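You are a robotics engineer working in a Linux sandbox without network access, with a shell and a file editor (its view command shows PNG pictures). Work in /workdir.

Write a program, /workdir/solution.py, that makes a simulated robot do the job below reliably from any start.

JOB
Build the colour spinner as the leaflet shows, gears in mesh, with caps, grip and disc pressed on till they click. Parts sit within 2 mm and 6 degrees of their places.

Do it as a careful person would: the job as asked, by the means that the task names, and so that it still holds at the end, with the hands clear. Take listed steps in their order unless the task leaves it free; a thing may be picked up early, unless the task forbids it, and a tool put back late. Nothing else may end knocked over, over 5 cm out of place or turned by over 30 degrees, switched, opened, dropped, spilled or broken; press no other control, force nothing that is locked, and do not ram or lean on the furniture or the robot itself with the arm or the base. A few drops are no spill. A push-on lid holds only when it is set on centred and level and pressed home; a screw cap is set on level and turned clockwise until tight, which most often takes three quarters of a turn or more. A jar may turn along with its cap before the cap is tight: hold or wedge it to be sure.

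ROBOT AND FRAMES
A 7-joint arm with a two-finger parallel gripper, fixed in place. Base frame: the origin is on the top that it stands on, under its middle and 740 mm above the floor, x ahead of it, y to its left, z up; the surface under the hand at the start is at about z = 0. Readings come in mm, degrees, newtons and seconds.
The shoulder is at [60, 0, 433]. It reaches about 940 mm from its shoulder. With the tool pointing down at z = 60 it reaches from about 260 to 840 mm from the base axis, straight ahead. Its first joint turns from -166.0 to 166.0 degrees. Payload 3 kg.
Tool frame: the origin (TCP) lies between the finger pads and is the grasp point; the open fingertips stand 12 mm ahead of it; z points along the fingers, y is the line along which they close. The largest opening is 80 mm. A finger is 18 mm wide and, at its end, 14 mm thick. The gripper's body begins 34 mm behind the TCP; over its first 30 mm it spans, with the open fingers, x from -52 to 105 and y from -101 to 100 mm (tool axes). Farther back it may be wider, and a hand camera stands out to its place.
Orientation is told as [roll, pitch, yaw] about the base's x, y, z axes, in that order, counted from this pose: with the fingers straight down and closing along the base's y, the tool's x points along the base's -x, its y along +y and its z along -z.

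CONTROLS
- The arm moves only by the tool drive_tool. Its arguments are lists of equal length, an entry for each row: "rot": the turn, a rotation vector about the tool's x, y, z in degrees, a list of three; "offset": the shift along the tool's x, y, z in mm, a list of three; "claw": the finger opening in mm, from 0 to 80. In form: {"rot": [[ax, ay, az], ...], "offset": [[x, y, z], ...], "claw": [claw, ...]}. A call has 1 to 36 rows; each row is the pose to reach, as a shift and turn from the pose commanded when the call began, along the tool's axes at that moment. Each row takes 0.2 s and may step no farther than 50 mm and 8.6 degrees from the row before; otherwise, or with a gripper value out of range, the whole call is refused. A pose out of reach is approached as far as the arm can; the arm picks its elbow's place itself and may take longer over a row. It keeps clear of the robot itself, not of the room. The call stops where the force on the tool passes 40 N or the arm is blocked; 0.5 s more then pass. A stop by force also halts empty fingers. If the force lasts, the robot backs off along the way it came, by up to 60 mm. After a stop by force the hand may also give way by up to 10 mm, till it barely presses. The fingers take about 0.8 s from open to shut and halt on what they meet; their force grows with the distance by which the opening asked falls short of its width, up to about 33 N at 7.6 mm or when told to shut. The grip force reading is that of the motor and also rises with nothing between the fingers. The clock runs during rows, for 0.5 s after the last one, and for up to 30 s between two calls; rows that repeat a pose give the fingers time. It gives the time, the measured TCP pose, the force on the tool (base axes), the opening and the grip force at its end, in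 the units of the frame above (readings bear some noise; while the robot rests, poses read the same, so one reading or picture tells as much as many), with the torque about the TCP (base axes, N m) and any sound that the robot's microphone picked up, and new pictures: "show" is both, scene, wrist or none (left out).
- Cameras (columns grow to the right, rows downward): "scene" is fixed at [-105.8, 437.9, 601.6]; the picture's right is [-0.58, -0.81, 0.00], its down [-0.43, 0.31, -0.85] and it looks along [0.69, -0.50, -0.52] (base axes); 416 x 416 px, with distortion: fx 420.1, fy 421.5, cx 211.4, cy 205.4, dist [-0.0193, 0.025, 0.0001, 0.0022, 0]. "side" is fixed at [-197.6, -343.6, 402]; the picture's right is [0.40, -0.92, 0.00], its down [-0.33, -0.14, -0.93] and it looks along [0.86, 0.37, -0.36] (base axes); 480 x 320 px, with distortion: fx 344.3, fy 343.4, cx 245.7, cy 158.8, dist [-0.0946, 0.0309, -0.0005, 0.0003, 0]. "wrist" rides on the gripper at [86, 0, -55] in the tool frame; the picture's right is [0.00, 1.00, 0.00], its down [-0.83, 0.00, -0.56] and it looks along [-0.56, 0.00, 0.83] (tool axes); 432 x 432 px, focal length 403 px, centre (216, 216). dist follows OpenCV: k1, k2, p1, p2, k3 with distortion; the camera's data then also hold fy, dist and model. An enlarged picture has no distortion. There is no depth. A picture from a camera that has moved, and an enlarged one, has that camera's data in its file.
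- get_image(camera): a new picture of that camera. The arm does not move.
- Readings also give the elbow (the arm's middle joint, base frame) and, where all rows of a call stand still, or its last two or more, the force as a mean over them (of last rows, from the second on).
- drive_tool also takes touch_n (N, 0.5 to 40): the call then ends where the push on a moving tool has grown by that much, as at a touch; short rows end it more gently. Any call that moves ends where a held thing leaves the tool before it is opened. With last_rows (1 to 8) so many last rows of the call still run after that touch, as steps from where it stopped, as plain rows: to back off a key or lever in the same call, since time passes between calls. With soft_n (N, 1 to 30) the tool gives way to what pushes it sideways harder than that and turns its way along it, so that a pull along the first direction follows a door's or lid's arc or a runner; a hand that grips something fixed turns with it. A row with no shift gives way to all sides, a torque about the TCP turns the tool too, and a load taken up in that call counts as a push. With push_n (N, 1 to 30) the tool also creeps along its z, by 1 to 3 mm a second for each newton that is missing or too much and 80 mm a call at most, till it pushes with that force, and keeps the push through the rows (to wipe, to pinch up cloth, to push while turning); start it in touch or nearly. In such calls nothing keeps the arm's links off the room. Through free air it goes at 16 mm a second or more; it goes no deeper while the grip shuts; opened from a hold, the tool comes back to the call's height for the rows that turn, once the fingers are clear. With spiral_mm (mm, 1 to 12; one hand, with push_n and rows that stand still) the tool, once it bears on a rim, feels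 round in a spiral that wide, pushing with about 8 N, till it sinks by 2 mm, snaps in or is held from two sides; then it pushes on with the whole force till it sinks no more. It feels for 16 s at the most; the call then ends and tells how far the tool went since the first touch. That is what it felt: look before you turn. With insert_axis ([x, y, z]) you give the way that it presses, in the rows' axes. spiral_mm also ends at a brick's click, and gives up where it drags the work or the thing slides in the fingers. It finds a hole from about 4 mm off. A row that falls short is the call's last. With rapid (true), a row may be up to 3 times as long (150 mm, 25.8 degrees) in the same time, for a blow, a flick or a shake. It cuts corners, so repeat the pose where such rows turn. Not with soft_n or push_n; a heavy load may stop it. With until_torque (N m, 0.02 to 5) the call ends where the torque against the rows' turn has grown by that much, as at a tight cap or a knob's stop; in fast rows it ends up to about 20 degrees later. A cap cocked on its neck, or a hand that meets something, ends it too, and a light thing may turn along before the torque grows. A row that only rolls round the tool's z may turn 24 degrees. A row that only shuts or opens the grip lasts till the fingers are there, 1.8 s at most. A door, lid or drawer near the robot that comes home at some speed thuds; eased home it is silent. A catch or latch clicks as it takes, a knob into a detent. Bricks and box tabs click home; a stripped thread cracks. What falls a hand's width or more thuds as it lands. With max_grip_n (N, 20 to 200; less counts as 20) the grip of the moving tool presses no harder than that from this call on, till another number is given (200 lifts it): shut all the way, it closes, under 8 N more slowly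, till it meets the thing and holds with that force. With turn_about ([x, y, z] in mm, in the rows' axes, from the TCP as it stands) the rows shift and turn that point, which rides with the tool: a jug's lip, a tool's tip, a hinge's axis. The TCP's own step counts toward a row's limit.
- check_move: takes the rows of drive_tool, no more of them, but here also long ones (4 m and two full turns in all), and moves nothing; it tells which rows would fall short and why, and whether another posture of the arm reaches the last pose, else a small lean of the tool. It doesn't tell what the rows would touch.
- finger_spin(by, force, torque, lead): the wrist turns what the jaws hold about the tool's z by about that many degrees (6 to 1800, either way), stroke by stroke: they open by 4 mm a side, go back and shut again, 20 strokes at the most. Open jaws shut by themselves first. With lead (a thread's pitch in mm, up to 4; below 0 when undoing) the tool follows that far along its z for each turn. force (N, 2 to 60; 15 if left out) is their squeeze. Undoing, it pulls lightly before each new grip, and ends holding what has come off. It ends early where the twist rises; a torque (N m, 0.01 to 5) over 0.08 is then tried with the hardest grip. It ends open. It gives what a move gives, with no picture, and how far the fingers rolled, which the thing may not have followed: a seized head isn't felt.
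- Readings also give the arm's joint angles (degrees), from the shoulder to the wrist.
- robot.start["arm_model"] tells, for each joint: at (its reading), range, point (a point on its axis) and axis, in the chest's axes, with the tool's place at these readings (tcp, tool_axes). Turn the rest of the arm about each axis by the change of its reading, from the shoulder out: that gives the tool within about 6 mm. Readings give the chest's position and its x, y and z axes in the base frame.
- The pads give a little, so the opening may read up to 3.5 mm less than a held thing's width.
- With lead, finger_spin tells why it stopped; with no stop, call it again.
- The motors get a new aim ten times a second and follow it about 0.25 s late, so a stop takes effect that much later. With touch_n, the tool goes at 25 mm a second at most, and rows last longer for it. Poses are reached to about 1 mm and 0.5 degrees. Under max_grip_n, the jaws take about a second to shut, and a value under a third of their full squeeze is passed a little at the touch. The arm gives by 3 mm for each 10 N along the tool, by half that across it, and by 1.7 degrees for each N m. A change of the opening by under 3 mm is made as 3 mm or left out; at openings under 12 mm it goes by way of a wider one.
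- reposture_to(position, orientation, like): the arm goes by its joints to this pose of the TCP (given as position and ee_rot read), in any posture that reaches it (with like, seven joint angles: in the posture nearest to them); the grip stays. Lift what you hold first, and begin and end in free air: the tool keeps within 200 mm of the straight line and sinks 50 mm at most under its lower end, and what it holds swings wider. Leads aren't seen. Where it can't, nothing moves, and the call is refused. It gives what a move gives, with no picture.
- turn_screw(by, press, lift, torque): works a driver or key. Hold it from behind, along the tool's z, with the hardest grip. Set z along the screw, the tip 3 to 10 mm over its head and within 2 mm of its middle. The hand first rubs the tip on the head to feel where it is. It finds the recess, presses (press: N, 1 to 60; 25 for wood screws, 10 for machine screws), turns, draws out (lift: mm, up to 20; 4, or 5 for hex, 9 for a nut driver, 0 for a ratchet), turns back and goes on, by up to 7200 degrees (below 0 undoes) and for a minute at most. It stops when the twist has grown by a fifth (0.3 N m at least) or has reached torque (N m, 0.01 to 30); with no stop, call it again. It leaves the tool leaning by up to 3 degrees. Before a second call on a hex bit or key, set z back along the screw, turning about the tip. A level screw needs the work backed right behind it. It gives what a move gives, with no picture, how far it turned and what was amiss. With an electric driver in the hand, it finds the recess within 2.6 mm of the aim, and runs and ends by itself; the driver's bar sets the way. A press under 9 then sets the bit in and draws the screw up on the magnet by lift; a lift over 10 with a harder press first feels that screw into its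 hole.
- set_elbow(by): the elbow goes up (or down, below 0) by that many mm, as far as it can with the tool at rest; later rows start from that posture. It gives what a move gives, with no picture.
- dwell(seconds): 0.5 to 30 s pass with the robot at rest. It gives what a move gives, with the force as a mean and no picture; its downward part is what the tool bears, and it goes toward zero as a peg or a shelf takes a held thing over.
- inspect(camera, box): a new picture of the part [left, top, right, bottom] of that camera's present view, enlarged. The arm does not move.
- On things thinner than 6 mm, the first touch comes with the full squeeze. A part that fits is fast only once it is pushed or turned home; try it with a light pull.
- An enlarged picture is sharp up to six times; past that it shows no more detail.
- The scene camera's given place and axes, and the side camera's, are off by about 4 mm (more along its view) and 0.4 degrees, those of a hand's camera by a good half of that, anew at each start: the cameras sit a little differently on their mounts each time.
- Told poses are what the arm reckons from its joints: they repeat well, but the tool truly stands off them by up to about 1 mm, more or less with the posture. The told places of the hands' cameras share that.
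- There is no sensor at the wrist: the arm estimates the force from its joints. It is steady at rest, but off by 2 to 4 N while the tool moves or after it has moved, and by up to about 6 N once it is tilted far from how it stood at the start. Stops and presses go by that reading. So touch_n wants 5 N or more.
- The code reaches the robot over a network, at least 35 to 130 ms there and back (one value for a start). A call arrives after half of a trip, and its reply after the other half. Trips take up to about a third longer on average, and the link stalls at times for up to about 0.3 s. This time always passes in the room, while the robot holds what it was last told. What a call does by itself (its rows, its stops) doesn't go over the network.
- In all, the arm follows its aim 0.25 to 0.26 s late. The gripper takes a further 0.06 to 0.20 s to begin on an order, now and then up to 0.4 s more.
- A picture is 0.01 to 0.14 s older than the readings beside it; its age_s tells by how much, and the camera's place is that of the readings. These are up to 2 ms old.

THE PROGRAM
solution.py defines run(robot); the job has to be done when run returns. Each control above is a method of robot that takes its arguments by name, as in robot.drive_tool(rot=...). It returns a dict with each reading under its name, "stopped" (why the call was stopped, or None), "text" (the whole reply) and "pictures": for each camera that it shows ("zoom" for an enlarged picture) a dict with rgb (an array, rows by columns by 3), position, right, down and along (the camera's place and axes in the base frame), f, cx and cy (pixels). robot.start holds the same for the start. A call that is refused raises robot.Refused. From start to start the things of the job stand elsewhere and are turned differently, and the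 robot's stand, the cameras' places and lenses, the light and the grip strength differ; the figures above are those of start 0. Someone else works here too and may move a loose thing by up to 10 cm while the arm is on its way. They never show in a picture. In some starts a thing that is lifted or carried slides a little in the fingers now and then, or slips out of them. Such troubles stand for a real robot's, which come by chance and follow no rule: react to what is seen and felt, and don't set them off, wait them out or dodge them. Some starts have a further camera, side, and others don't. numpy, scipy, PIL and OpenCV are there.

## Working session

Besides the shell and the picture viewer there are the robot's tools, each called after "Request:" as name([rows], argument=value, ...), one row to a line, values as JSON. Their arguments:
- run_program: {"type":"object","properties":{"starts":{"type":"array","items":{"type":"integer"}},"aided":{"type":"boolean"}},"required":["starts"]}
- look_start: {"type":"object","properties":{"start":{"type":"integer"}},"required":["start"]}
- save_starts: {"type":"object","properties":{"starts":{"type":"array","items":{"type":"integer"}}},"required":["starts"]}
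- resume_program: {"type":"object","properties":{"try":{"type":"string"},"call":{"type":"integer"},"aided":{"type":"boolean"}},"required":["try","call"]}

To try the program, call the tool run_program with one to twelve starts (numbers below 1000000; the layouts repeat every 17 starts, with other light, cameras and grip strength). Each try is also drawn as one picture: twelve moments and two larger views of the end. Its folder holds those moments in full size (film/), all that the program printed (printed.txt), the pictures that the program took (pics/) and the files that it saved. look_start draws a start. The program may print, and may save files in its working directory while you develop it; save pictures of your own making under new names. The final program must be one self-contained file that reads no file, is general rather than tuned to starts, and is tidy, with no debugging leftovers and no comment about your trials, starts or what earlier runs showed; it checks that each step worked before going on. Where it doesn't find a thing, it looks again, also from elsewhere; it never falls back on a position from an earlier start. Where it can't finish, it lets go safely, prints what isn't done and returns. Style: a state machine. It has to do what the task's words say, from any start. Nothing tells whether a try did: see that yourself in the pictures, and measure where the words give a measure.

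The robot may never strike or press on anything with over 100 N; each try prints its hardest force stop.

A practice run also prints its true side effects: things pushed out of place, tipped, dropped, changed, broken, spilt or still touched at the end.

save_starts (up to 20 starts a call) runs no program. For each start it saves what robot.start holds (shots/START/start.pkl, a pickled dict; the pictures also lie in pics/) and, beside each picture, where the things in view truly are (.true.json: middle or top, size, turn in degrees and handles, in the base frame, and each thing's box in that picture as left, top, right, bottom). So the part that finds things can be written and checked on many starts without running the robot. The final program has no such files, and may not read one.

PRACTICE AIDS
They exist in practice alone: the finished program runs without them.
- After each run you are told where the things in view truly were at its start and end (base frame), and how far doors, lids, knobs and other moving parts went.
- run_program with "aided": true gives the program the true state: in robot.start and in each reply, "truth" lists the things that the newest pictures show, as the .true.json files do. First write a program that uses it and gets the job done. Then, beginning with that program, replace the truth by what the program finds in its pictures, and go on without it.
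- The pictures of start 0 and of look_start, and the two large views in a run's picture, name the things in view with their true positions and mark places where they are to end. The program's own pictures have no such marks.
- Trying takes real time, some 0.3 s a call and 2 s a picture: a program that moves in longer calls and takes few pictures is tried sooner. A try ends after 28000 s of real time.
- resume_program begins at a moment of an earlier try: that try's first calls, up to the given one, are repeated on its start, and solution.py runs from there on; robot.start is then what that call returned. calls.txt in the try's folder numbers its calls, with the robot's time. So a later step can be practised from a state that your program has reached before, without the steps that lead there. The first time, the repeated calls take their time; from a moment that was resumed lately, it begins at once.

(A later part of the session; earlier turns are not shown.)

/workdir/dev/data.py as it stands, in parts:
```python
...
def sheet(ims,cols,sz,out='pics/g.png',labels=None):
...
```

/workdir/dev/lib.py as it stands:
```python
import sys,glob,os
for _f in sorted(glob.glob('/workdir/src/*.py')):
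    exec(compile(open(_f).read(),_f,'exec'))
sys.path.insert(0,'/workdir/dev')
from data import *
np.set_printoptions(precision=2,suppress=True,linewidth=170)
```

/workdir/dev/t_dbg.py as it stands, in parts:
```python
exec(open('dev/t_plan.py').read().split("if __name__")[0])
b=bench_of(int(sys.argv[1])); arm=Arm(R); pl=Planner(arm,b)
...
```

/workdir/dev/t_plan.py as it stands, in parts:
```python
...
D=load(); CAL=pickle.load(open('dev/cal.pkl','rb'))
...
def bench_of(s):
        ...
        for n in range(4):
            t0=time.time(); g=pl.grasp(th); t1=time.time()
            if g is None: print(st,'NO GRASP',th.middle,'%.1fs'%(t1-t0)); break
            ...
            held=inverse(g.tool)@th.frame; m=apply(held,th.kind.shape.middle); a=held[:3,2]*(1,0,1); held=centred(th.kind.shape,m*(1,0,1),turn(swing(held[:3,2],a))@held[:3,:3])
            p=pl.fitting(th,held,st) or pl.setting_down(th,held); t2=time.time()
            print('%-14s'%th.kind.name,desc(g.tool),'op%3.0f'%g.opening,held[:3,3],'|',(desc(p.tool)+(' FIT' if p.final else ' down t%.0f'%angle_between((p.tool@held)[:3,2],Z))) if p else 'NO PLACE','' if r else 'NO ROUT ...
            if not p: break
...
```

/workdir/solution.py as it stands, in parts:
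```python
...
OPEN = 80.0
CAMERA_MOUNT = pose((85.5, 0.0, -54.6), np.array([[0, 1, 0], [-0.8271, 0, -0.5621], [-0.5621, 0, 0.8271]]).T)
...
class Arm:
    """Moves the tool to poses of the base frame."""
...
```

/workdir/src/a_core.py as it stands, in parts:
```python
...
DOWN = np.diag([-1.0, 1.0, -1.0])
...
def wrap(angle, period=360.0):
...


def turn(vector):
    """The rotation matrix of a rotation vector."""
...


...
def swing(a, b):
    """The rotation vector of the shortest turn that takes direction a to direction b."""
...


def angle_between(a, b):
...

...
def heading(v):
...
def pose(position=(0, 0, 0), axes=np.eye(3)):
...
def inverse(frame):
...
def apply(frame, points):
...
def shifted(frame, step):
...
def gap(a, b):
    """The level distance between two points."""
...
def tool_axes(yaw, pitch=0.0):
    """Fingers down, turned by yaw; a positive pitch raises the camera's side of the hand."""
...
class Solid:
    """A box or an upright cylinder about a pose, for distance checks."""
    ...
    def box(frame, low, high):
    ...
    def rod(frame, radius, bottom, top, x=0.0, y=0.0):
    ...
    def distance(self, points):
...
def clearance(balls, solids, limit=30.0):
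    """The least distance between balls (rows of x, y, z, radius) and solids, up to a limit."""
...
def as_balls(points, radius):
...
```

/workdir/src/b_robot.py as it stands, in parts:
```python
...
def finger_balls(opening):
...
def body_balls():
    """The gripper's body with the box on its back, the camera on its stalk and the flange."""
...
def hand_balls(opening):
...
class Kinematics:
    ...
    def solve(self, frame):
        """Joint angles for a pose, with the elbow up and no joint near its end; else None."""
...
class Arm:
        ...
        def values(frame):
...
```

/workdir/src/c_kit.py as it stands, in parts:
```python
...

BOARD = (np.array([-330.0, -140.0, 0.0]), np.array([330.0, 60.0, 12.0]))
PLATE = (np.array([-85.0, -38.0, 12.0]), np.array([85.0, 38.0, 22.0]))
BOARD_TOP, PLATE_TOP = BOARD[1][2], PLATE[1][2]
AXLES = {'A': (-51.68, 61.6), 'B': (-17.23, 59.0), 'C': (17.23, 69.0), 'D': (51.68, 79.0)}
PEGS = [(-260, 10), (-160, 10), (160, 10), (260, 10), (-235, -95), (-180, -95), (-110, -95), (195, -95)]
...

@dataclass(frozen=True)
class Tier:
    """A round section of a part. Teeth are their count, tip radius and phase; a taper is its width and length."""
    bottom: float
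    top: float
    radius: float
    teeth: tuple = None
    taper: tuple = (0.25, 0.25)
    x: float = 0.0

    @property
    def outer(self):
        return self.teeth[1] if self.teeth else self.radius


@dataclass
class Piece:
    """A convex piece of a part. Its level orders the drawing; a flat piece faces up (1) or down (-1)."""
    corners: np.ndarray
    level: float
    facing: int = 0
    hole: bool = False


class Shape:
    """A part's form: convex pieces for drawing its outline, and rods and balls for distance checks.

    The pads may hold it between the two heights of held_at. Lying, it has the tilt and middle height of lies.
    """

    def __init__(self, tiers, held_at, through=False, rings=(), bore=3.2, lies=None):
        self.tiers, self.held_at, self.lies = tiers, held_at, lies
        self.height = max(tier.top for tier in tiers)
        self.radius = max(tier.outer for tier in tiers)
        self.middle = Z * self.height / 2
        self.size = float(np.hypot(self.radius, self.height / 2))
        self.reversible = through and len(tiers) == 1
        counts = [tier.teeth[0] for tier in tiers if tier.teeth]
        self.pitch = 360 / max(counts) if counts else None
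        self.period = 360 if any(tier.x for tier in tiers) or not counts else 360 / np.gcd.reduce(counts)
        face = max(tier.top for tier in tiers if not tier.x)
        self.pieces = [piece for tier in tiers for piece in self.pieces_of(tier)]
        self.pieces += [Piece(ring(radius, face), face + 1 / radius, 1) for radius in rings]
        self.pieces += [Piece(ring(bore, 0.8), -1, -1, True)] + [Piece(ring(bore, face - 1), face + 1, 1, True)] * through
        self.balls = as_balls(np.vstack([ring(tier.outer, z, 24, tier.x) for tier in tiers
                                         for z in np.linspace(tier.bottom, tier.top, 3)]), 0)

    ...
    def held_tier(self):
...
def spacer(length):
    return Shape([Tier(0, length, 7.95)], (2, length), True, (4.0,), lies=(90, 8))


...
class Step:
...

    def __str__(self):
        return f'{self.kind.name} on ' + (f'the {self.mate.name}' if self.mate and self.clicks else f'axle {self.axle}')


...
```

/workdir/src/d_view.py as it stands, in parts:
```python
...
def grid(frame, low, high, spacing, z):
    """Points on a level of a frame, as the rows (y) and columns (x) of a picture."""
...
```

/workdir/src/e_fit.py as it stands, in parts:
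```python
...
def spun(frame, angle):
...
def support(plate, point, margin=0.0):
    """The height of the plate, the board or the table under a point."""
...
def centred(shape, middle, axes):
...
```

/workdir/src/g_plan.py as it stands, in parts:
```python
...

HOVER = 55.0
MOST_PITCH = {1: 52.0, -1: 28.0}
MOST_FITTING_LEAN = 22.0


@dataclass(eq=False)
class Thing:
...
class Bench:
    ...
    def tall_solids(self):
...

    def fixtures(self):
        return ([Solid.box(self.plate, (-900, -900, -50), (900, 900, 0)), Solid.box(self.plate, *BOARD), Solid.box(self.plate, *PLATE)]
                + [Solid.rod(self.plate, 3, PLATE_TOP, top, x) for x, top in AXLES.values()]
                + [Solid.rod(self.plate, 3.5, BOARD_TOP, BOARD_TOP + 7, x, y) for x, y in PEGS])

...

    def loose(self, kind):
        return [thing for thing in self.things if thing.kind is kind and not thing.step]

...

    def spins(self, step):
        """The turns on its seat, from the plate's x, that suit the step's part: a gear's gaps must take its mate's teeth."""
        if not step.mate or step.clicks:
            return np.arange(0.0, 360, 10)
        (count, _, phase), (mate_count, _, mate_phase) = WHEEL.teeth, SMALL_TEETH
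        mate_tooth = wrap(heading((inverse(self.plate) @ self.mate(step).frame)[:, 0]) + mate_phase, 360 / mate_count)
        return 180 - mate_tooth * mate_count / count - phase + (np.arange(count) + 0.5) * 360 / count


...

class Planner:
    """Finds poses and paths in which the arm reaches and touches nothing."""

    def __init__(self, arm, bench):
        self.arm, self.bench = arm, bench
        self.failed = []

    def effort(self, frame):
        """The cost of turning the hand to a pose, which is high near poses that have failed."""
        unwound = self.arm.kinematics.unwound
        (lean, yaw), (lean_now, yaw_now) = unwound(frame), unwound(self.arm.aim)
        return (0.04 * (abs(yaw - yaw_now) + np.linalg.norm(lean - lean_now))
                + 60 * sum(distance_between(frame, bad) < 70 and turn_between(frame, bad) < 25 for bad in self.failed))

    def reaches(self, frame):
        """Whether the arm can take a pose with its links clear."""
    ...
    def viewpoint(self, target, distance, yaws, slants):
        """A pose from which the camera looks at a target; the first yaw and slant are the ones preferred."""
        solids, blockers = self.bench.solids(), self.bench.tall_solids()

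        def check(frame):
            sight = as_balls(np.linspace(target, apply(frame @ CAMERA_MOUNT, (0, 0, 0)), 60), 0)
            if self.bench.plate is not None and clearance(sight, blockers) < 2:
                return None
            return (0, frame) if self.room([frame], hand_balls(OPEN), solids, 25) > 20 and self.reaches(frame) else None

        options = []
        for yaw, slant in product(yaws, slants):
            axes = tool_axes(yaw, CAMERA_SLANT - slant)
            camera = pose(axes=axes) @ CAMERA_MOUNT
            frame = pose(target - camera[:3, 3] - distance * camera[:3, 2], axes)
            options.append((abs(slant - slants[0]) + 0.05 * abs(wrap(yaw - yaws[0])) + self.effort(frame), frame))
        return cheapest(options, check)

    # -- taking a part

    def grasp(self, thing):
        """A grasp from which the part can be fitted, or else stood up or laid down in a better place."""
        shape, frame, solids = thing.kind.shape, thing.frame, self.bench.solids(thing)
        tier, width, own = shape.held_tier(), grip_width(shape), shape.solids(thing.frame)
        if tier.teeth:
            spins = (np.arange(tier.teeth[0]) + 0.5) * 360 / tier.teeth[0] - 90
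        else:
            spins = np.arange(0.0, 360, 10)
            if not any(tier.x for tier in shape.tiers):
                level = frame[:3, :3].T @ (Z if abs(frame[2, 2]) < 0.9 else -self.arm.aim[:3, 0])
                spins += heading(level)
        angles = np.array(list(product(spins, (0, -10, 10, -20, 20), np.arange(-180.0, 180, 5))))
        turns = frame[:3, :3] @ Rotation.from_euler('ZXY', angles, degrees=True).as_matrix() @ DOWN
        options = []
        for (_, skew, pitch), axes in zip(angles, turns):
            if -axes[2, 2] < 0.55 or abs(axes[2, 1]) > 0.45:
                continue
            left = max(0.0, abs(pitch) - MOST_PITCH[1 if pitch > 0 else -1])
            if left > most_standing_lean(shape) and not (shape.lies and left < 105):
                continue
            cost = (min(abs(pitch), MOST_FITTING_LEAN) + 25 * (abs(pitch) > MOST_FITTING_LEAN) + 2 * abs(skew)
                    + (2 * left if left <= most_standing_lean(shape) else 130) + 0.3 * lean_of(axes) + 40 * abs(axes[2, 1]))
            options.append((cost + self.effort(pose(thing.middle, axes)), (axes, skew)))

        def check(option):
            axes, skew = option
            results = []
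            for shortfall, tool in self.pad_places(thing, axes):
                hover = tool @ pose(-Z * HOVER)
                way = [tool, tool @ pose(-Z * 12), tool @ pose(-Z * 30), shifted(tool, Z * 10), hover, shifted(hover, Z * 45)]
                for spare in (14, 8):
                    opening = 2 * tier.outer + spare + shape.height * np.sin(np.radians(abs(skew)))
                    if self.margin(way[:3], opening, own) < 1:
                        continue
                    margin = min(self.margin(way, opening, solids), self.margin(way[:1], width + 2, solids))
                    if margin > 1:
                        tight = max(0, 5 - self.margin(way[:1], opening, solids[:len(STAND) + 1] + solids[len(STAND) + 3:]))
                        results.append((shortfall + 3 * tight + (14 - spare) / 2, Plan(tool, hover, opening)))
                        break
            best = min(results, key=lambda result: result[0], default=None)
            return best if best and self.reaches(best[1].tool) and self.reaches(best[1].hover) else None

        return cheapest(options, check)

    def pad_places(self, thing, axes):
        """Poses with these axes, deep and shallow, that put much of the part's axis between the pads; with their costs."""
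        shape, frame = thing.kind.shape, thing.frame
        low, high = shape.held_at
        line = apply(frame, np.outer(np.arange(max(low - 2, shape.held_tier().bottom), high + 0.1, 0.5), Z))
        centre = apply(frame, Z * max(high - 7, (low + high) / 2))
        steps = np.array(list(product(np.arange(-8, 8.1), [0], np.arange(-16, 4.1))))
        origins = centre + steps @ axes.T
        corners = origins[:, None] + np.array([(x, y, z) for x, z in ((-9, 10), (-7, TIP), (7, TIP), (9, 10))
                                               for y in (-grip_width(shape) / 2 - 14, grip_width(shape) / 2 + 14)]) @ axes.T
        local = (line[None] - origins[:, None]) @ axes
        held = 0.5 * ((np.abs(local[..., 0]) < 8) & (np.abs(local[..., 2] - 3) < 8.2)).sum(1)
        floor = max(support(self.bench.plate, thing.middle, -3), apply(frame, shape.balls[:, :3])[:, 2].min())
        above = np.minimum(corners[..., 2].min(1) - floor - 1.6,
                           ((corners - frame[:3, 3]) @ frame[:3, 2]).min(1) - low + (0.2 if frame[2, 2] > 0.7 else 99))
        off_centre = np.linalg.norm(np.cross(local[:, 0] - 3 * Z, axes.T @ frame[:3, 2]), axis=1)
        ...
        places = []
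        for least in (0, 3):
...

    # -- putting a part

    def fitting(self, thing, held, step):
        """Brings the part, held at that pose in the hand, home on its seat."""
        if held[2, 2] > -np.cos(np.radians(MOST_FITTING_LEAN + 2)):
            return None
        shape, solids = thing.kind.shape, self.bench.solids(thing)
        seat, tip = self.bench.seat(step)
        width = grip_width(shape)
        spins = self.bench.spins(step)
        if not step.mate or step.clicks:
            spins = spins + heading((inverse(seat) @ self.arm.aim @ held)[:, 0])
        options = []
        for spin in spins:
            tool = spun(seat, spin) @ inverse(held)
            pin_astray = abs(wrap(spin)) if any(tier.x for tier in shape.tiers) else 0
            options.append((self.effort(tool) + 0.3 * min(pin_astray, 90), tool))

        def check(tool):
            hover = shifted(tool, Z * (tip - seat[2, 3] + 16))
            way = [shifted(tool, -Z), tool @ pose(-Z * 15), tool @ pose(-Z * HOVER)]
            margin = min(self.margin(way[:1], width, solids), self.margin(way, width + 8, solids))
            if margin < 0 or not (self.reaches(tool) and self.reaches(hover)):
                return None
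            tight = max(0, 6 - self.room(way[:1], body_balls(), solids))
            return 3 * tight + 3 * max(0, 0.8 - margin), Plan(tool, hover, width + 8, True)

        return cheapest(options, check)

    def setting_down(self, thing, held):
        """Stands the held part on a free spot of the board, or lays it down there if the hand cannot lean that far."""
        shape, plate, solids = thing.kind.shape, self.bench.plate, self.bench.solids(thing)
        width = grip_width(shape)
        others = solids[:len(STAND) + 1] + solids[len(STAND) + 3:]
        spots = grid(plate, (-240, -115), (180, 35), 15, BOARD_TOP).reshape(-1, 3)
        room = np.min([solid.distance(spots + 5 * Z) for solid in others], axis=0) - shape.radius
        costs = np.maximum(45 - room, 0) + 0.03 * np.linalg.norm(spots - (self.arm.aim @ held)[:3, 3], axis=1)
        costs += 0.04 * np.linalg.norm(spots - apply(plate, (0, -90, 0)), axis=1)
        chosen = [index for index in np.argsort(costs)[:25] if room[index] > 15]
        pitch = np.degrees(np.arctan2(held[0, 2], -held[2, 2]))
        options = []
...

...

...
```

```bash
cd /workdir && python3 - <<'E'
import re
p='src/g_plan.py'; s=open(p).read()
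s=s.replace("""HOVER = 55.0
MOST_PITCH = {1: 52.0, -1: 28.0}
MOST_FITTING_LEAN = 22.0
""","""HOVER = 55.0
MOST_LEAN = 60.0
MOST_FITTING_LEAN = 22.0
# What a plan costs more if the part has to be stood up first, or even laid down and then stood up.
STANDING_COST, LAYING_COST = 60.0, 200.0
""")
a=s.index("@dataclass\nclass Plan"); b=s.index("class Planner")
s=s[:a]+'''@dataclass
class Plan:
    """A pose of the tool, the pose that it comes from, and the opening that clears the part. A final plan fits the part."""
    cost: float
    tool: np.ndarray
    hover: np.ndarray = None
    opening: float = OPEN
    final: bool = False


def cheapest(options, check):
    """Of options (cost, value), the plan that is cheapest with the cost that its check adds; None if none passes."""
    best = None
    for cost, value in sorted(options, key=lambda option: option[0]):
        if best and cost >= best.cost:
            break
        plan = check(value)
        if plan:
            plan.cost += cost
            best = plan if not best or plan.cost < best.cost else best
    return best


def lean_of(axes):
    return float(np.degrees(np.arccos(np.clip(-axes[2, 2], -1, 1))))


def lowest(frame, balls):
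    return float((balls[:, :3] @ frame[2, :3] - balls[:, 3]).min() + frame[2, 3])


def grip_width(shape):
    tier = shape.held_tier()
    return 2 * tier.outer * (np.cos(np.pi / tier.teeth[0]) if tier.teeth else 1)


def most_standing_lean(shape):
    """The lean from which a part that is let go is sure to settle on its foot."""
    return 0.6 * np.degrees(np.arctan2(shape.tiers[0].outer, shape.weight_height))


def resting(shape, held, lean):
    """The tool's pose when the held part, leaning by that much, touches a level top at the origin."""
    righting = swing(DOWN @ held[:3, 2], Z)
    axes = turn(righting * (1 - lean / max(np.linalg.norm(righting), 1e-6))) @ DOWN
    part = pose(axes=axes) @ held
    return pose(-np.r_[apply(part, shape.middle * (lean > 60))[:2], lowest(part, shape.balls)], axes)


def least_lean(shape, held):
    """How nearly upright the hand can stand the held part on a level top."""
    for lean in np.arange(0.0, 120, 3):
        tool = resting(shape, held, lean)
        if lean_of(tool) < MOST_LEAN and lowest(tool, body_balls()) > 3:
            return lean
    return 180.0


'''+s[b:]
a=s.index("        def check(frame):\n            sight"); b=s.index("        options = []\n        for yaw, slant")
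s=s[:a]+'''        def check(frame):
            sight = as_balls(np.linspace(target, apply(frame @ CAMERA_MOUNT, (0, 0, 0)), 60), 0)
            if self.bench.plate is not None and clearance(sight, blockers) < 2:
                return None
            return Plan(0, frame) if self.room([frame], hand_balls(OPEN), solids, 25) > 20 and self.reaches(frame) else None

'''+s[b:]
a=s.index("    # -- taking a part"); b=s.index("    def pad_places")
s=s[:a]+'''    # -- taking a part

    def grasp(self, thing, step, supposed=None):
        """A grasp from which the part can be fitted, or else stood up, or else laid down in a better place.

        For a supposed pose of the part, it is a plain grasp from which it can be stood up.
        """
        shape, frame = thing.kind.shape, thing.frame if supposed is None else supposed
        solids, own = self.bench.solids(thing), shape.solids(frame)
        tier, middle = shape.held_tier(), apply(frame, shape.middle)
        centre = apply(frame, Z * np.mean(shape.held_at))
        if tier.teeth:
            spins = (np.arange(tier.teeth[0]) + 0.5) * 360 / tier.teeth[0] - 90
        else:
            spins = np.arange(0.0, 360, 10 if supposed is None else 180)
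            if not shape.cranked:
                spins += heading(frame[:3, :3].T @ (Z if abs(frame[2, 2]) < 0.9 else -self.arm.aim[:3, 0]))
        angles = np.array(list(product(spins, (0, -10, 10, -20, 20) if supposed is None else [0], np.arange(-180.0, 180, 5))))
        turns = frame[:3, :3] @ Rotation.from_euler('ZXY', angles, degrees=True).as_matrix() @ DOWN
        options = []
        for (_, skew, pitch), axes in zip(angles, turns):
            if lean_of(axes) < MOST_LEAN and abs(axes[2, 1]) < 0.45:
                held = inverse(pose(centre, axes)) @ frame
                detour = self.detour(shape, held)
                if detour < (np.inf if supposed is None else LAYING_COST):
                    cost = detour + 2 * abs(skew) + 0.3 * lean_of(axes) + 40 * abs(axes[2, 1])
                    options.append((cost + self.effort(pose(middle, axes)), (axes, skew, detour)))

        def check(option):
            axes, skew, detour = option
            if self.room([pose(centre - 12 * axes[:, 2], axes)], body_balls(), solids) < -2:
                return None
            plans = []
            for shortfall, tool in self.pad_places(shape, frame, axes):
                hover = tool @ pose(-Z * HOVER)
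                way = [tool, tool @ pose(-Z * 12), tool @ pose(-Z * 30), shifted(tool, Z * 10), hover, shifted(hover, Z * 45)]
                for spare in (14, 8):
                    opening = 2 * tier.outer + spare + shape.height * np.sin(np.radians(abs(skew)))
                    if (self.margin(way, opening, solids) > 1 and self.margin(way[:3], opening, own) > 1
                            and self.margin(way[:1], grip_width(shape) + 2, solids) > 1):
                        tight = max(0, 6 - self.margin(way[:1], opening, self.bench.obstacles(thing)))
                        plans.append(Plan(shortfall + 3 * tight + (14 - spare) / 2, tool, hover, opening))
                        break
            plan = min(plans, key=lambda plan: plan.cost, default=None)
            if not (plan and self.reaches(plan.tool) and self.reaches(plan.hover)):
                return None
            held = inverse(plan.tool) @ frame
            if detour < STANDING_COST:
                fitting = self.fitting(thing, held, step, plan.hover)
                plan.cost += min(fitting.cost, STANDING_COST) if fitting else STANDING_COST
            else:
                plan.cost += max(0, self.detour(shape, held) - detour)
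            return plan if plan.cost + detour < (np.inf if supposed is None else LAYING_COST) else None

        return cheapest(options, check)

    @staticmethod
    def detour(shape, held):
        """The cost of getting a part that is held like this upright on its axle."""
        slant = lean_of(held)
        if slant <= MOST_FITTING_LEAN:
            return slant
        lean = least_lean(shape, held)
        if lean <= most_standing_lean(shape):
            return STANDING_COST + 40 * lean / most_standing_lean(shape)
        return LAYING_COST + 0.1 * abs(slant - 90) if shape.lies and lean < 115 else np.inf

'''+s[b:]
s=s.replace("def pad_places(self, thing, axes):","def pad_places(self, shape, frame, axes):").replace("        shape, frame = thing.kind.shape, thing.frame\n        low, high = shape.held_at","        low, high = shape.held_at")
s=s.replace("floor = max(support(self.bench.plate, thing.middle, -3), apply(frame, shape.balls[:, :3])[:, 2].min())","floor = max(support(self.bench.plate, apply(frame, shape.middle), -3), lowest(frame, shape.balls))")
a=s.index("    # -- putting a part")
s=s[:a]+'''    # -- putting a part

    def fitting(self, thing, held, step, start=None):
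        """Brings the part, held at that pose in the hand, to its seat. A spacer may slide the last bit by itself."""
        if lean_of(held) > MOST_FITTING_LEAN + 3:
            return None
        shape, solids = thing.kind.shape, self.bench.solids(thing)
        start = self.arm.aim if start is None else start
        seat, tip = self.bench.seat(step)
        width = grip_width(shape)
        spins = self.bench.spins(step, heading((inverse(seat) @ start @ held)[:, 0]))
        options = []
        for spin, short in product(spins, (0, 5, 10, 13) if shape.reversible else [0]):
            tool = shifted(spun(seat, spin), Z * short) @ inverse(held)
            pin_astray = max(0, abs(wrap(spin)) - 8) * shape.cranked
            options.append((self.effort(tool, start) + 3 * pin_astray + 0.6 * short, (tool, short)))

        def check(option):
            tool, short = option
            hover = shifted(tool, Z * (tip - seat[2, 3] - short + 16))
            way = [tool, tool @ pose(-Z * 15), tool @ pose(-Z * HOVER)]
            margin = min(self.margin(way[:1], width, solids), self.margin(way, width + 8, solids))
            if margin < 0.3 or not (self.reaches(tool) and self.reaches(hover)):
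                return None
            tight = max(0, 7 - self.room(way[:1], body_balls(), solids))
            return Plan(3 * tight + 10 * max(0, 1.8 - margin), tool, hover, width + 8, True)

        return cheapest(options, check)

    def free_spots(self, thing):
        """Spots of the board with room for the part, well apart from each other, with their costs."""
        plate = self.bench.plate
        spots = grid(plate, BOARD[0][:2] + (90, 25), BOARD[1][:2] - (90, 25), 10, BOARD_TOP).reshape(-1, 3)
        room = np.min([solid.distance(spots + 5 * Z) for solid in self.bench.obstacles(thing)], axis=0) - thing.kind.shape.size
        costs = np.maximum(45 - room, 0) + 0.03 * (np.linalg.norm(spots - thing.middle, axis=1) + np.linalg.norm(spots - plate[:3, 3], axis=1))
        chosen = []
        for index in np.argsort(costs):
            if room[index] > 10 and len(chosen) < 8 and all(gap(spots[index], spot) > 35 for _, spot in chosen):
                chosen.append((costs[index], spots[index]))
        return chosen

    def setting_down(self, thing, held, step):
        """Stands the held part on a free spot of the board, or lays it down there such that it can be stood up."""
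        shape, solids, obstacles = thing.kind.shape, self.bench.solids(thing), self.bench.obstacles(thing)
        opening, spots = grip_width(shape) + 12, self.free_spots(thing)
        leans = [(40 * lean / most_standing_lean(shape), lean)
                 for lean in np.arange(0, min(most_standing_lean(shape), lean_of(held)) + 0.1, 3)]
        if shape.lies:
            leans += [(LAYING_COST + abs(extra), shape.lies[0] + extra) for extra in (0, -10, 10, 20)]
        options = []
        for lean_cost, lean in leans:
            rest = resting(shape, held, lean)
            drop = max(0, 1.2 - lowest(rest, finger_balls(round(opening))))
            if drop > 3 or lean_of(rest) > MOST_LEAN or lowest(rest, body_balls()) + drop < 3 - BOARD_TOP:
                continue
            for (spot_cost, spot), yaw in product(spots, heading(-self.arm.aim[:3, 0]) + np.arange(0, 360, 30)):
                tool = pose(spot + Z * drop, turn(Z * yaw)) @ rest
                options.append((lean_cost + spot_cost + 6 * drop + self.effort(tool), (tool, spot, lean)))

        def check(option):
            tool, spot, lean = option
            way, hover = [tool, tool @ pose(-Z * 20), tool @ pose(-Z * HOVER)], shifted(tool, Z * 45)
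            if self.margin(way, opening, solids) < 0.5 or not (self.reaches(tool) and self.reaches(hover)):
                return None
            if lean > 60:
                lying = turn(Z * heading((tool @ held)[:3, 2])) @ turn(Y * shape.lies[0])
                if not self.grasp(thing, step, centred(shape, spot + Z * shape.lies[1], lying)):
                    return None
            return Plan(2 * max(0, 10 - self.room(way, hand_balls(round(opening)), obstacles, 10)), tool, hover, opening)

        return cheapest(options, check)
'''
s=s.replace('''    def effort(self, frame):
        """The cost of turning the hand to a pose, which is high near poses that have failed."""
        unwound = self.arm.kinematics.unwound
        (lean, yaw), (lean_now, yaw_now) = unwound(frame), unwound(self.arm.aim)''','''    def effort(self, frame, start=None):
        """The cost of turning the hand to a pose, which is high near poses that have failed."""
        unwound = self.arm.kinematics.unwound
        (lean, yaw), (lean_now, yaw_now) = unwound(frame), unwound(self.arm.aim if start is None else start)''')
a=s.index("    def fixtures(self)"); b=s.index("    def loose(self")
s=s[:a]+'''    def obstacles(self, without=None):
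        """All that stands on the table and the board."""
        if self.plate is None:
            return self.tall_solids()
        return (self.tall_solids() + [Solid.box(self.plate, *PLATE)] + self.axles()
                + [Solid.rod(self.plate, 3.5, BOARD_TOP, BOARD_TOP + 7, x, y) for x, y in PEGS] + self.parts(without))

    def solids(self, without=None):
        ground = [] if self.plate is None else [Solid.box(self.plate, *box) for box in (TABLE, BOARD)]
        return ground + self.obstacles(without)

    def axles(self):
        return [Solid.rod(self.plate, 3, PLATE_TOP, top, x) for x, top in AXLES.values()]

    def parts(self, without=None):
        return [solid for thing in self.things if thing is not without for solid in thing.kind.shape.solids(thing.frame)]

'''+s[b:]
s=s.replace('''    def spins(self, step):
        """The turns on its seat, from the plate's x, that suit the step's part: a gear's gaps must take its mate's teeth."""
        if not step.mate or step.clicks:
            return np.arange(0.0, 360, 10)''','''    def spins(self, step, spin):
        """The turns on its seat, from the plate's x, that suit the step's part: a gear's gaps must take its mate's teeth."""
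        if not step.meshes:
            return spin + np.arange(0.0, 360, 6)''')
open(p,'w').write(s)

p='src/c_kit.py'; s=open(p).read()
s=s.replace("BOARD = (","TABLE = (np.array([-900.0, -900.0, -50.0]), np.array([900.0, 900.0, 0.0]))\nBOARD = (",1)
s=s.replace("""        self.reversible = through and len(tiers) == 1
""","""        self.weight_height = np.average([(tier.bottom + tier.top) / 2 for tier in tiers],
                                        weights=[(tier.top - tier.bottom) * tier.radius ** 2 for tier in tiers])
        self.reversible = through and len(tiers) == 1
        self.cranked = any(tier.x for tier in tiers)
""")
s=s.replace("360 if any(tier.x for tier in tiers) or not counts","360 if self.cranked or not counts")
s=s.replace("Shape([Tier(0, length, 7.95)], (2, length), True","Shape([Tier(0, length, 7.95)], (max(2, length - 11), length), True")
s=s.replace("""    def __str__(self):
        return f'{self.kind.name}""","""    @property
    def meshes(self):
        return bool(self.mate) and not self.clicks

    def __str__(self):
        return f'{self.kind.name}""")
open(p,'w').write(s)
p='dev/t_plan.py'; s=open(p).read()
s=s.replace("pl.grasp(th)","pl.grasp(th,st)").replace("pl.setting_down(th,held)","pl.setting_down(th,held,st)")
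s=s.replace("(' FIT' if p.final","(' FIT %.0f c%.0f'%((p.tool@held-b.seat(st)[0])[2,3],p.cost) if p.final")
open(p,'w').write(s)
E
time python3 dev/t_plan.py 18 21
```

```text
-- 18
tall pinion    yaw  38 pitch-27 roll -0 op 28 [-27.77   0.    13.32] | yaw  38 pitch 60 roll -0 down t15  1.7 0.2s
tall pinion    yaw  38 pitch  0 roll  0 op 28 [ 0.  0. 39.] | yaw  38 pitch  0 roll  0 FIT 0 c0  0.8 0.0s
short spacer   yaw -42 pitch  0 roll  0 op 30 [ 0. -0. 14.] | yaw -48 pitch -0 roll  0 FIT 0 c1  5.7 0.1s
blue gear      yaw -40 pitch  0 roll  0 op 37 [ 0.  -0.  22.5] | yaw -46 pitch -0 roll  0 FIT 0 c0  0.4 0.0s
medium spacer  yaw -26 pitch 15 roll -0 op 30 [-4.75  0.   22.01] | yaw -26 pitch 15 roll -0 FIT 10 c6  19.4 0.6s
yellow gear    yaw  63 pitch-15 roll  0 op 37 [ 5.75  0.   23.01] | yaw  78 pitch-15 roll -0 FIT 0 c1  1.3 0.1s
long spacer    yaw  98 pitch -0 roll  0 op 30 [ 0.  -0.  31.5] | yaw 122 pitch  0 roll  0 FIT 10 c7  46.8 0.7s
crank gear     yaw 125 pitch  0 roll  0 op 32 [ 0.  -0.  22.5] | yaw 118 pitch -0 roll  0 FIT 0 c7  2.7 0.0s
axle cap       yaw 118 pitch -0 roll  0 op 28 [ 0.  0. 14.] | yaw 118 pitch -0 roll -0 FIT 0 c0  1.5 0.1s
axle cap       yaw-112 pitch  0 roll -0 op 28 [ 0. -0. 14.] | yaw-100 pitch  0 roll  0 FIT 0 c0  2.9 0.3s
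axle cap       yaw 169 pitch-15 roll 10 op 30 [ 3.81  0.   18.75] | yaw 146 pitch-15 roll -0 FIT 0 c2 NO ROUTE 4.3 0.6s
crank grip     yaw  16 pitch 10 roll 10 op 22 [-19.8    0.     7.74] | yaw  17 pitch 10 roll -0 down t90  2.2 0.4s
crank grip     yaw  17 pitch-30 roll  0 op 28 [-8.26  0.   14.5 ] | yaw  47 pitch 57 roll -0 down t3  1.3 0.1s
crank grip     yaw  -3 pitch  0 roll  0 op 28 [ 0.  0. 16.] | yaw -51 pitch  0 roll  0 FIT -0 c2  4.8 0.3s
colour disc    yaw -51 pitch  0 roll -0 op 66 [ 0.    0.   14.45] | yaw -51 pitch -0 roll -0 FIT 0 c0  1.6 0.1s
-- 21
tall pinion    yaw   0 pitch -0 roll  0 op 28 [ 0.  0. 39.] | yaw   0 pitch -0 roll -0 FIT -0 c0  0.7 0.0s
short spacer   yaw  30 pitch  0 roll -0 op 30 [ 0. -0. 14.] | yaw  42 pitch  0 roll  0 FIT 0 c1  3.6 0.1s
blue gear      yaw  37 pitch  0 roll -0 op 37 [-0.  -0.  22.5] | yaw  35 pitch  0 roll  0 FIT 0 c0  0.4 0.1s
medium spacer  yaw-135 pitch-15 roll  0 op 30 [ 4.75 -0.   22.01] | yaw-135 pitch-15 roll  0 FIT 5 c3  12.8 0.3s
yellow gear    yaw -27 pitch 20 roll -0 op 37 [-6.96 -0.   22.63] | yaw  -8 pitch 20 roll  0 FIT 0 c1 NO ROUTE 0.7 0.5s
long spacer    yaw   2 pitch -0 roll -0 op 30 [ 0.   0.  31.5] | yaw  32 pitch  0 roll -0 FIT 10 c7  40.1 0.8s
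crank gear     yaw  36 pitch 10 roll  0 op 32 [-3.52  0.   23.28] | yaw-143 pitch 10 roll -0 FIT 0 c9  9.2 0.0s
axle cap       yaw-133 pitch  0 roll  0 op 28 [-0.  0. 14.] | yaw-133 pitch  0 roll -0 FIT 0 c0  1.6 0.1s
axle cap       yaw  97 pitch  0 roll -0 op 28 [ 0. -0. 14.] | yaw  97 pitch  0 roll  0 FIT 0 c0  1.9 0.2s
axle cap on axle D NO GRASP [101.45 231.26   7.76] 2.1s
crank grip     yaw 163 pitch -0 roll -0 op 28 [-13.  -0.   7.] | yaw 163 pitch  0 roll  0 down t90  1.4 0.4s
crank grip     yaw 163 pitch-30 roll  0 op 28 [-3.26  0.   11.5 ] | yaw 133 pitch 48 roll -0 down t12  1.3 0.1s
crank grip     yaw 133 pitch  0 roll  0 op 28 [ 0.  0. 16.] | yaw-143 pitch  0 roll  0 FIT 0 c3  6.5 0.3s
colour disc    yaw-143 pitch  0 roll  0 op 66 [ 0.   -0.   14.45] | yaw-143 pitch -0 roll  0 FIT 0 c0  1.5 0.0s
real	3m18.634s
user	3m18.426s
sys	0m0.256s
```

```bash
cd /workdir && cat > dev/t_dbg.py <<'E'
exec(open('dev/t_plan.py').read().split("if __name__")[0])
b=bench_of(21); arm=Arm(R); pl=Planner(arm,b)
th=min(b.loose(GOLD_CAP),key=lambda t:gap(t.middle,(101,231))); print(th.frame, apply(inverse(b.plate),th.middle), heading(b.plate[:3,0]), b.plate[:3,3])
for t in b.things: print(t.kind.name,t.middle)
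sh=CAP; solids=b.solids(th); out=[]
for yaw in range(0,360,10):
  for pitch in range(-50,61,10):
    for roll in range(-30,31,10):
      axes=tool_axes(yaw,pitch)@turn(X*roll)
      best=None
      for back in (6,8,10,12):
        T=pose(th.middle-back*axes[:,2],axes)
        m=pl.room([T],body_balls(),solids,20)
        if m<3: continue
        f=pl.room([T],finger_balls(22),solids,20)
        if f>1: best=(back,m,f); break
      if best and pl.reaches(T): out.append((yaw,pitch,roll,*best,90-angle_between(axes[:,1],th.frame[:3,2]),*arm.kinematics.solve(T)))
np.set_printoptions(precision=0); print(len(out)); print(np.array(out)[::max(1,len(out)//45)])
e=[e for e in D[21]['log'] if e['name']=='part' and gap(e['truth']['centre'],(101,231))<15]
sheet([x['pic']['rgb'] for x in e]+[x['pic']['rgb'] for x in D[21]['log'] if x['name']=='survey'][::2],3,400)
E
python3 dev/t_dbg.py
```

```text
[[  0.    -0.71  -0.71 105.91]
 [ -0.    -0.71   0.71 226.8 ]
 [ -1.    -0.    -0.     7.77]
 [  0.     0.     0.     1.  ]] [ 258.26 -148.37    7.  ] -135.3208465840661 [389.42 307.35   0.76]
axle cap [491.36 566.69  19.01]
blue gear [541.24 496.29  22.31]
long spacer [457.53 548.47  27.74]
short spacer [478.72 441.89  17.75]
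axle cap [512.29 400.51  19.02]
colour disc [399.07 454.49  18.12]
crank grip [542.88 308.6    8.27]
tall pinion [306.35 367.22  38.24]
crank gear [286.91 144.13  25.34]
medium spacer [216.64 192.46  22.73]
axle cap [101.45 231.26   7.76]
yellow gear [211.8  117.64  22.33]
0
[]
```

View /workdir/pics/g.png

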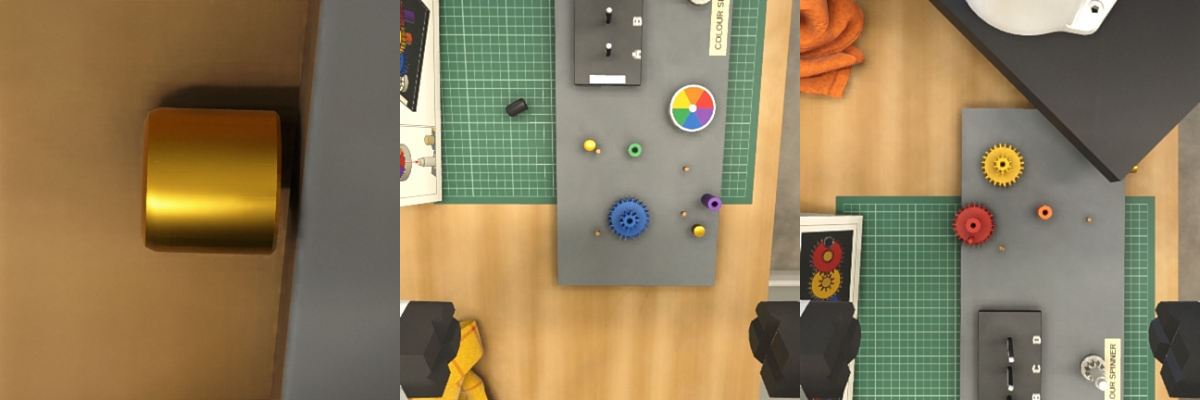

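```bash
cd /workdir && cat > dev/t_dbg.py <<'E'
exec(open('dev/t_plan.py').read().split("if __name__")[0])
b=bench_of(21); arm=Arm(R); pl=Planner(arm,b)
th=min(b.loose(GOLD_CAP),key=lambda t:gap(t.middle,(101,231))); b.things=[th]
sh=CAP; solids=[b.solids(th)[i] for i in (0,1,2,3,4)]; out=[]
steps=np.array(list(product(np.arange(-8,8.1,1),[0],np.arange(-12,1,1))))
line=apply(th.frame,np.outer(np.arange(0.25,12.6,.5),Z))
fb=finger_balls(22); fb=fb[fb[:,2]>-7][::2]
for yaw in list(range(90,150,5))+list(range(-90,-30,5)):
  for pitch in range(20,66,5) if yaw>0 else range(-65,-19,5):
    for roll in range(-30,31,5):
      axes=tool_axes(yaw,pitch)@turn(X*roll)
      if -axes[:,2][1]<0: axes=tool_axes(yaw,-pitch)@turn(X*roll)
      if pl.room([pose(th.middle-9*axes[:,2],axes)],body_balls(),solids,20)<-6: continue
      O=th.middle+steps@axes.T
      loc=(line[None]-O[:,None])@axes; held=.5*((abs(loc[...,0])<8.5)&(loc[...,2]<11.5)).sum(1)
      O=O[held>=5]; held=held[held>=5]
      pts=O[:,None]+fb[:,:3]@axes.T
      f=np.minimum(solids[0].distance(pts).min(1),solids[1].distance(pts).min(1))
      best=None
      for i in np.flatnonzero(f>1):
        m=pl.room([pose(O[i],axes)],body_balls(),solids,20)
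        if m>1 and (best is None or m+held[i]>best[0]+best[1]): best=(m,held[i],f[i],i)
      if best:
        T=pose(O[best[3]],axes)
        out.append((yaw,np.degrees(np.arcsin(T[2,0])),np.degrees(np.arcsin(T[2,1])),lean_of(T),*best[:3],90-angle_between(axes[:,1],th.frame[:3,2]),pl.reaches(T)))
np.set_printoptions(precision=1); out=np.array(out); print(len(out),out[:,-1].sum()); out=out[np.argsort(-(np.minimum(out[:,4],6)*2+out[:,5]-.3*abs(out[:,7])))]
print('yaw pitch roll lean body held finger skew reach');print(out[:25])
E
time python3 dev/t_dbg.py
```

```text
1 1.0
yaw pitch roll lean body held finger skew reach
[[105.   50.   -9.6  51.6   2.5   5.5   1.2  18.1   1. ]]
real	0m8.612s
user	0m8.598s
sys	0m0.168s
```

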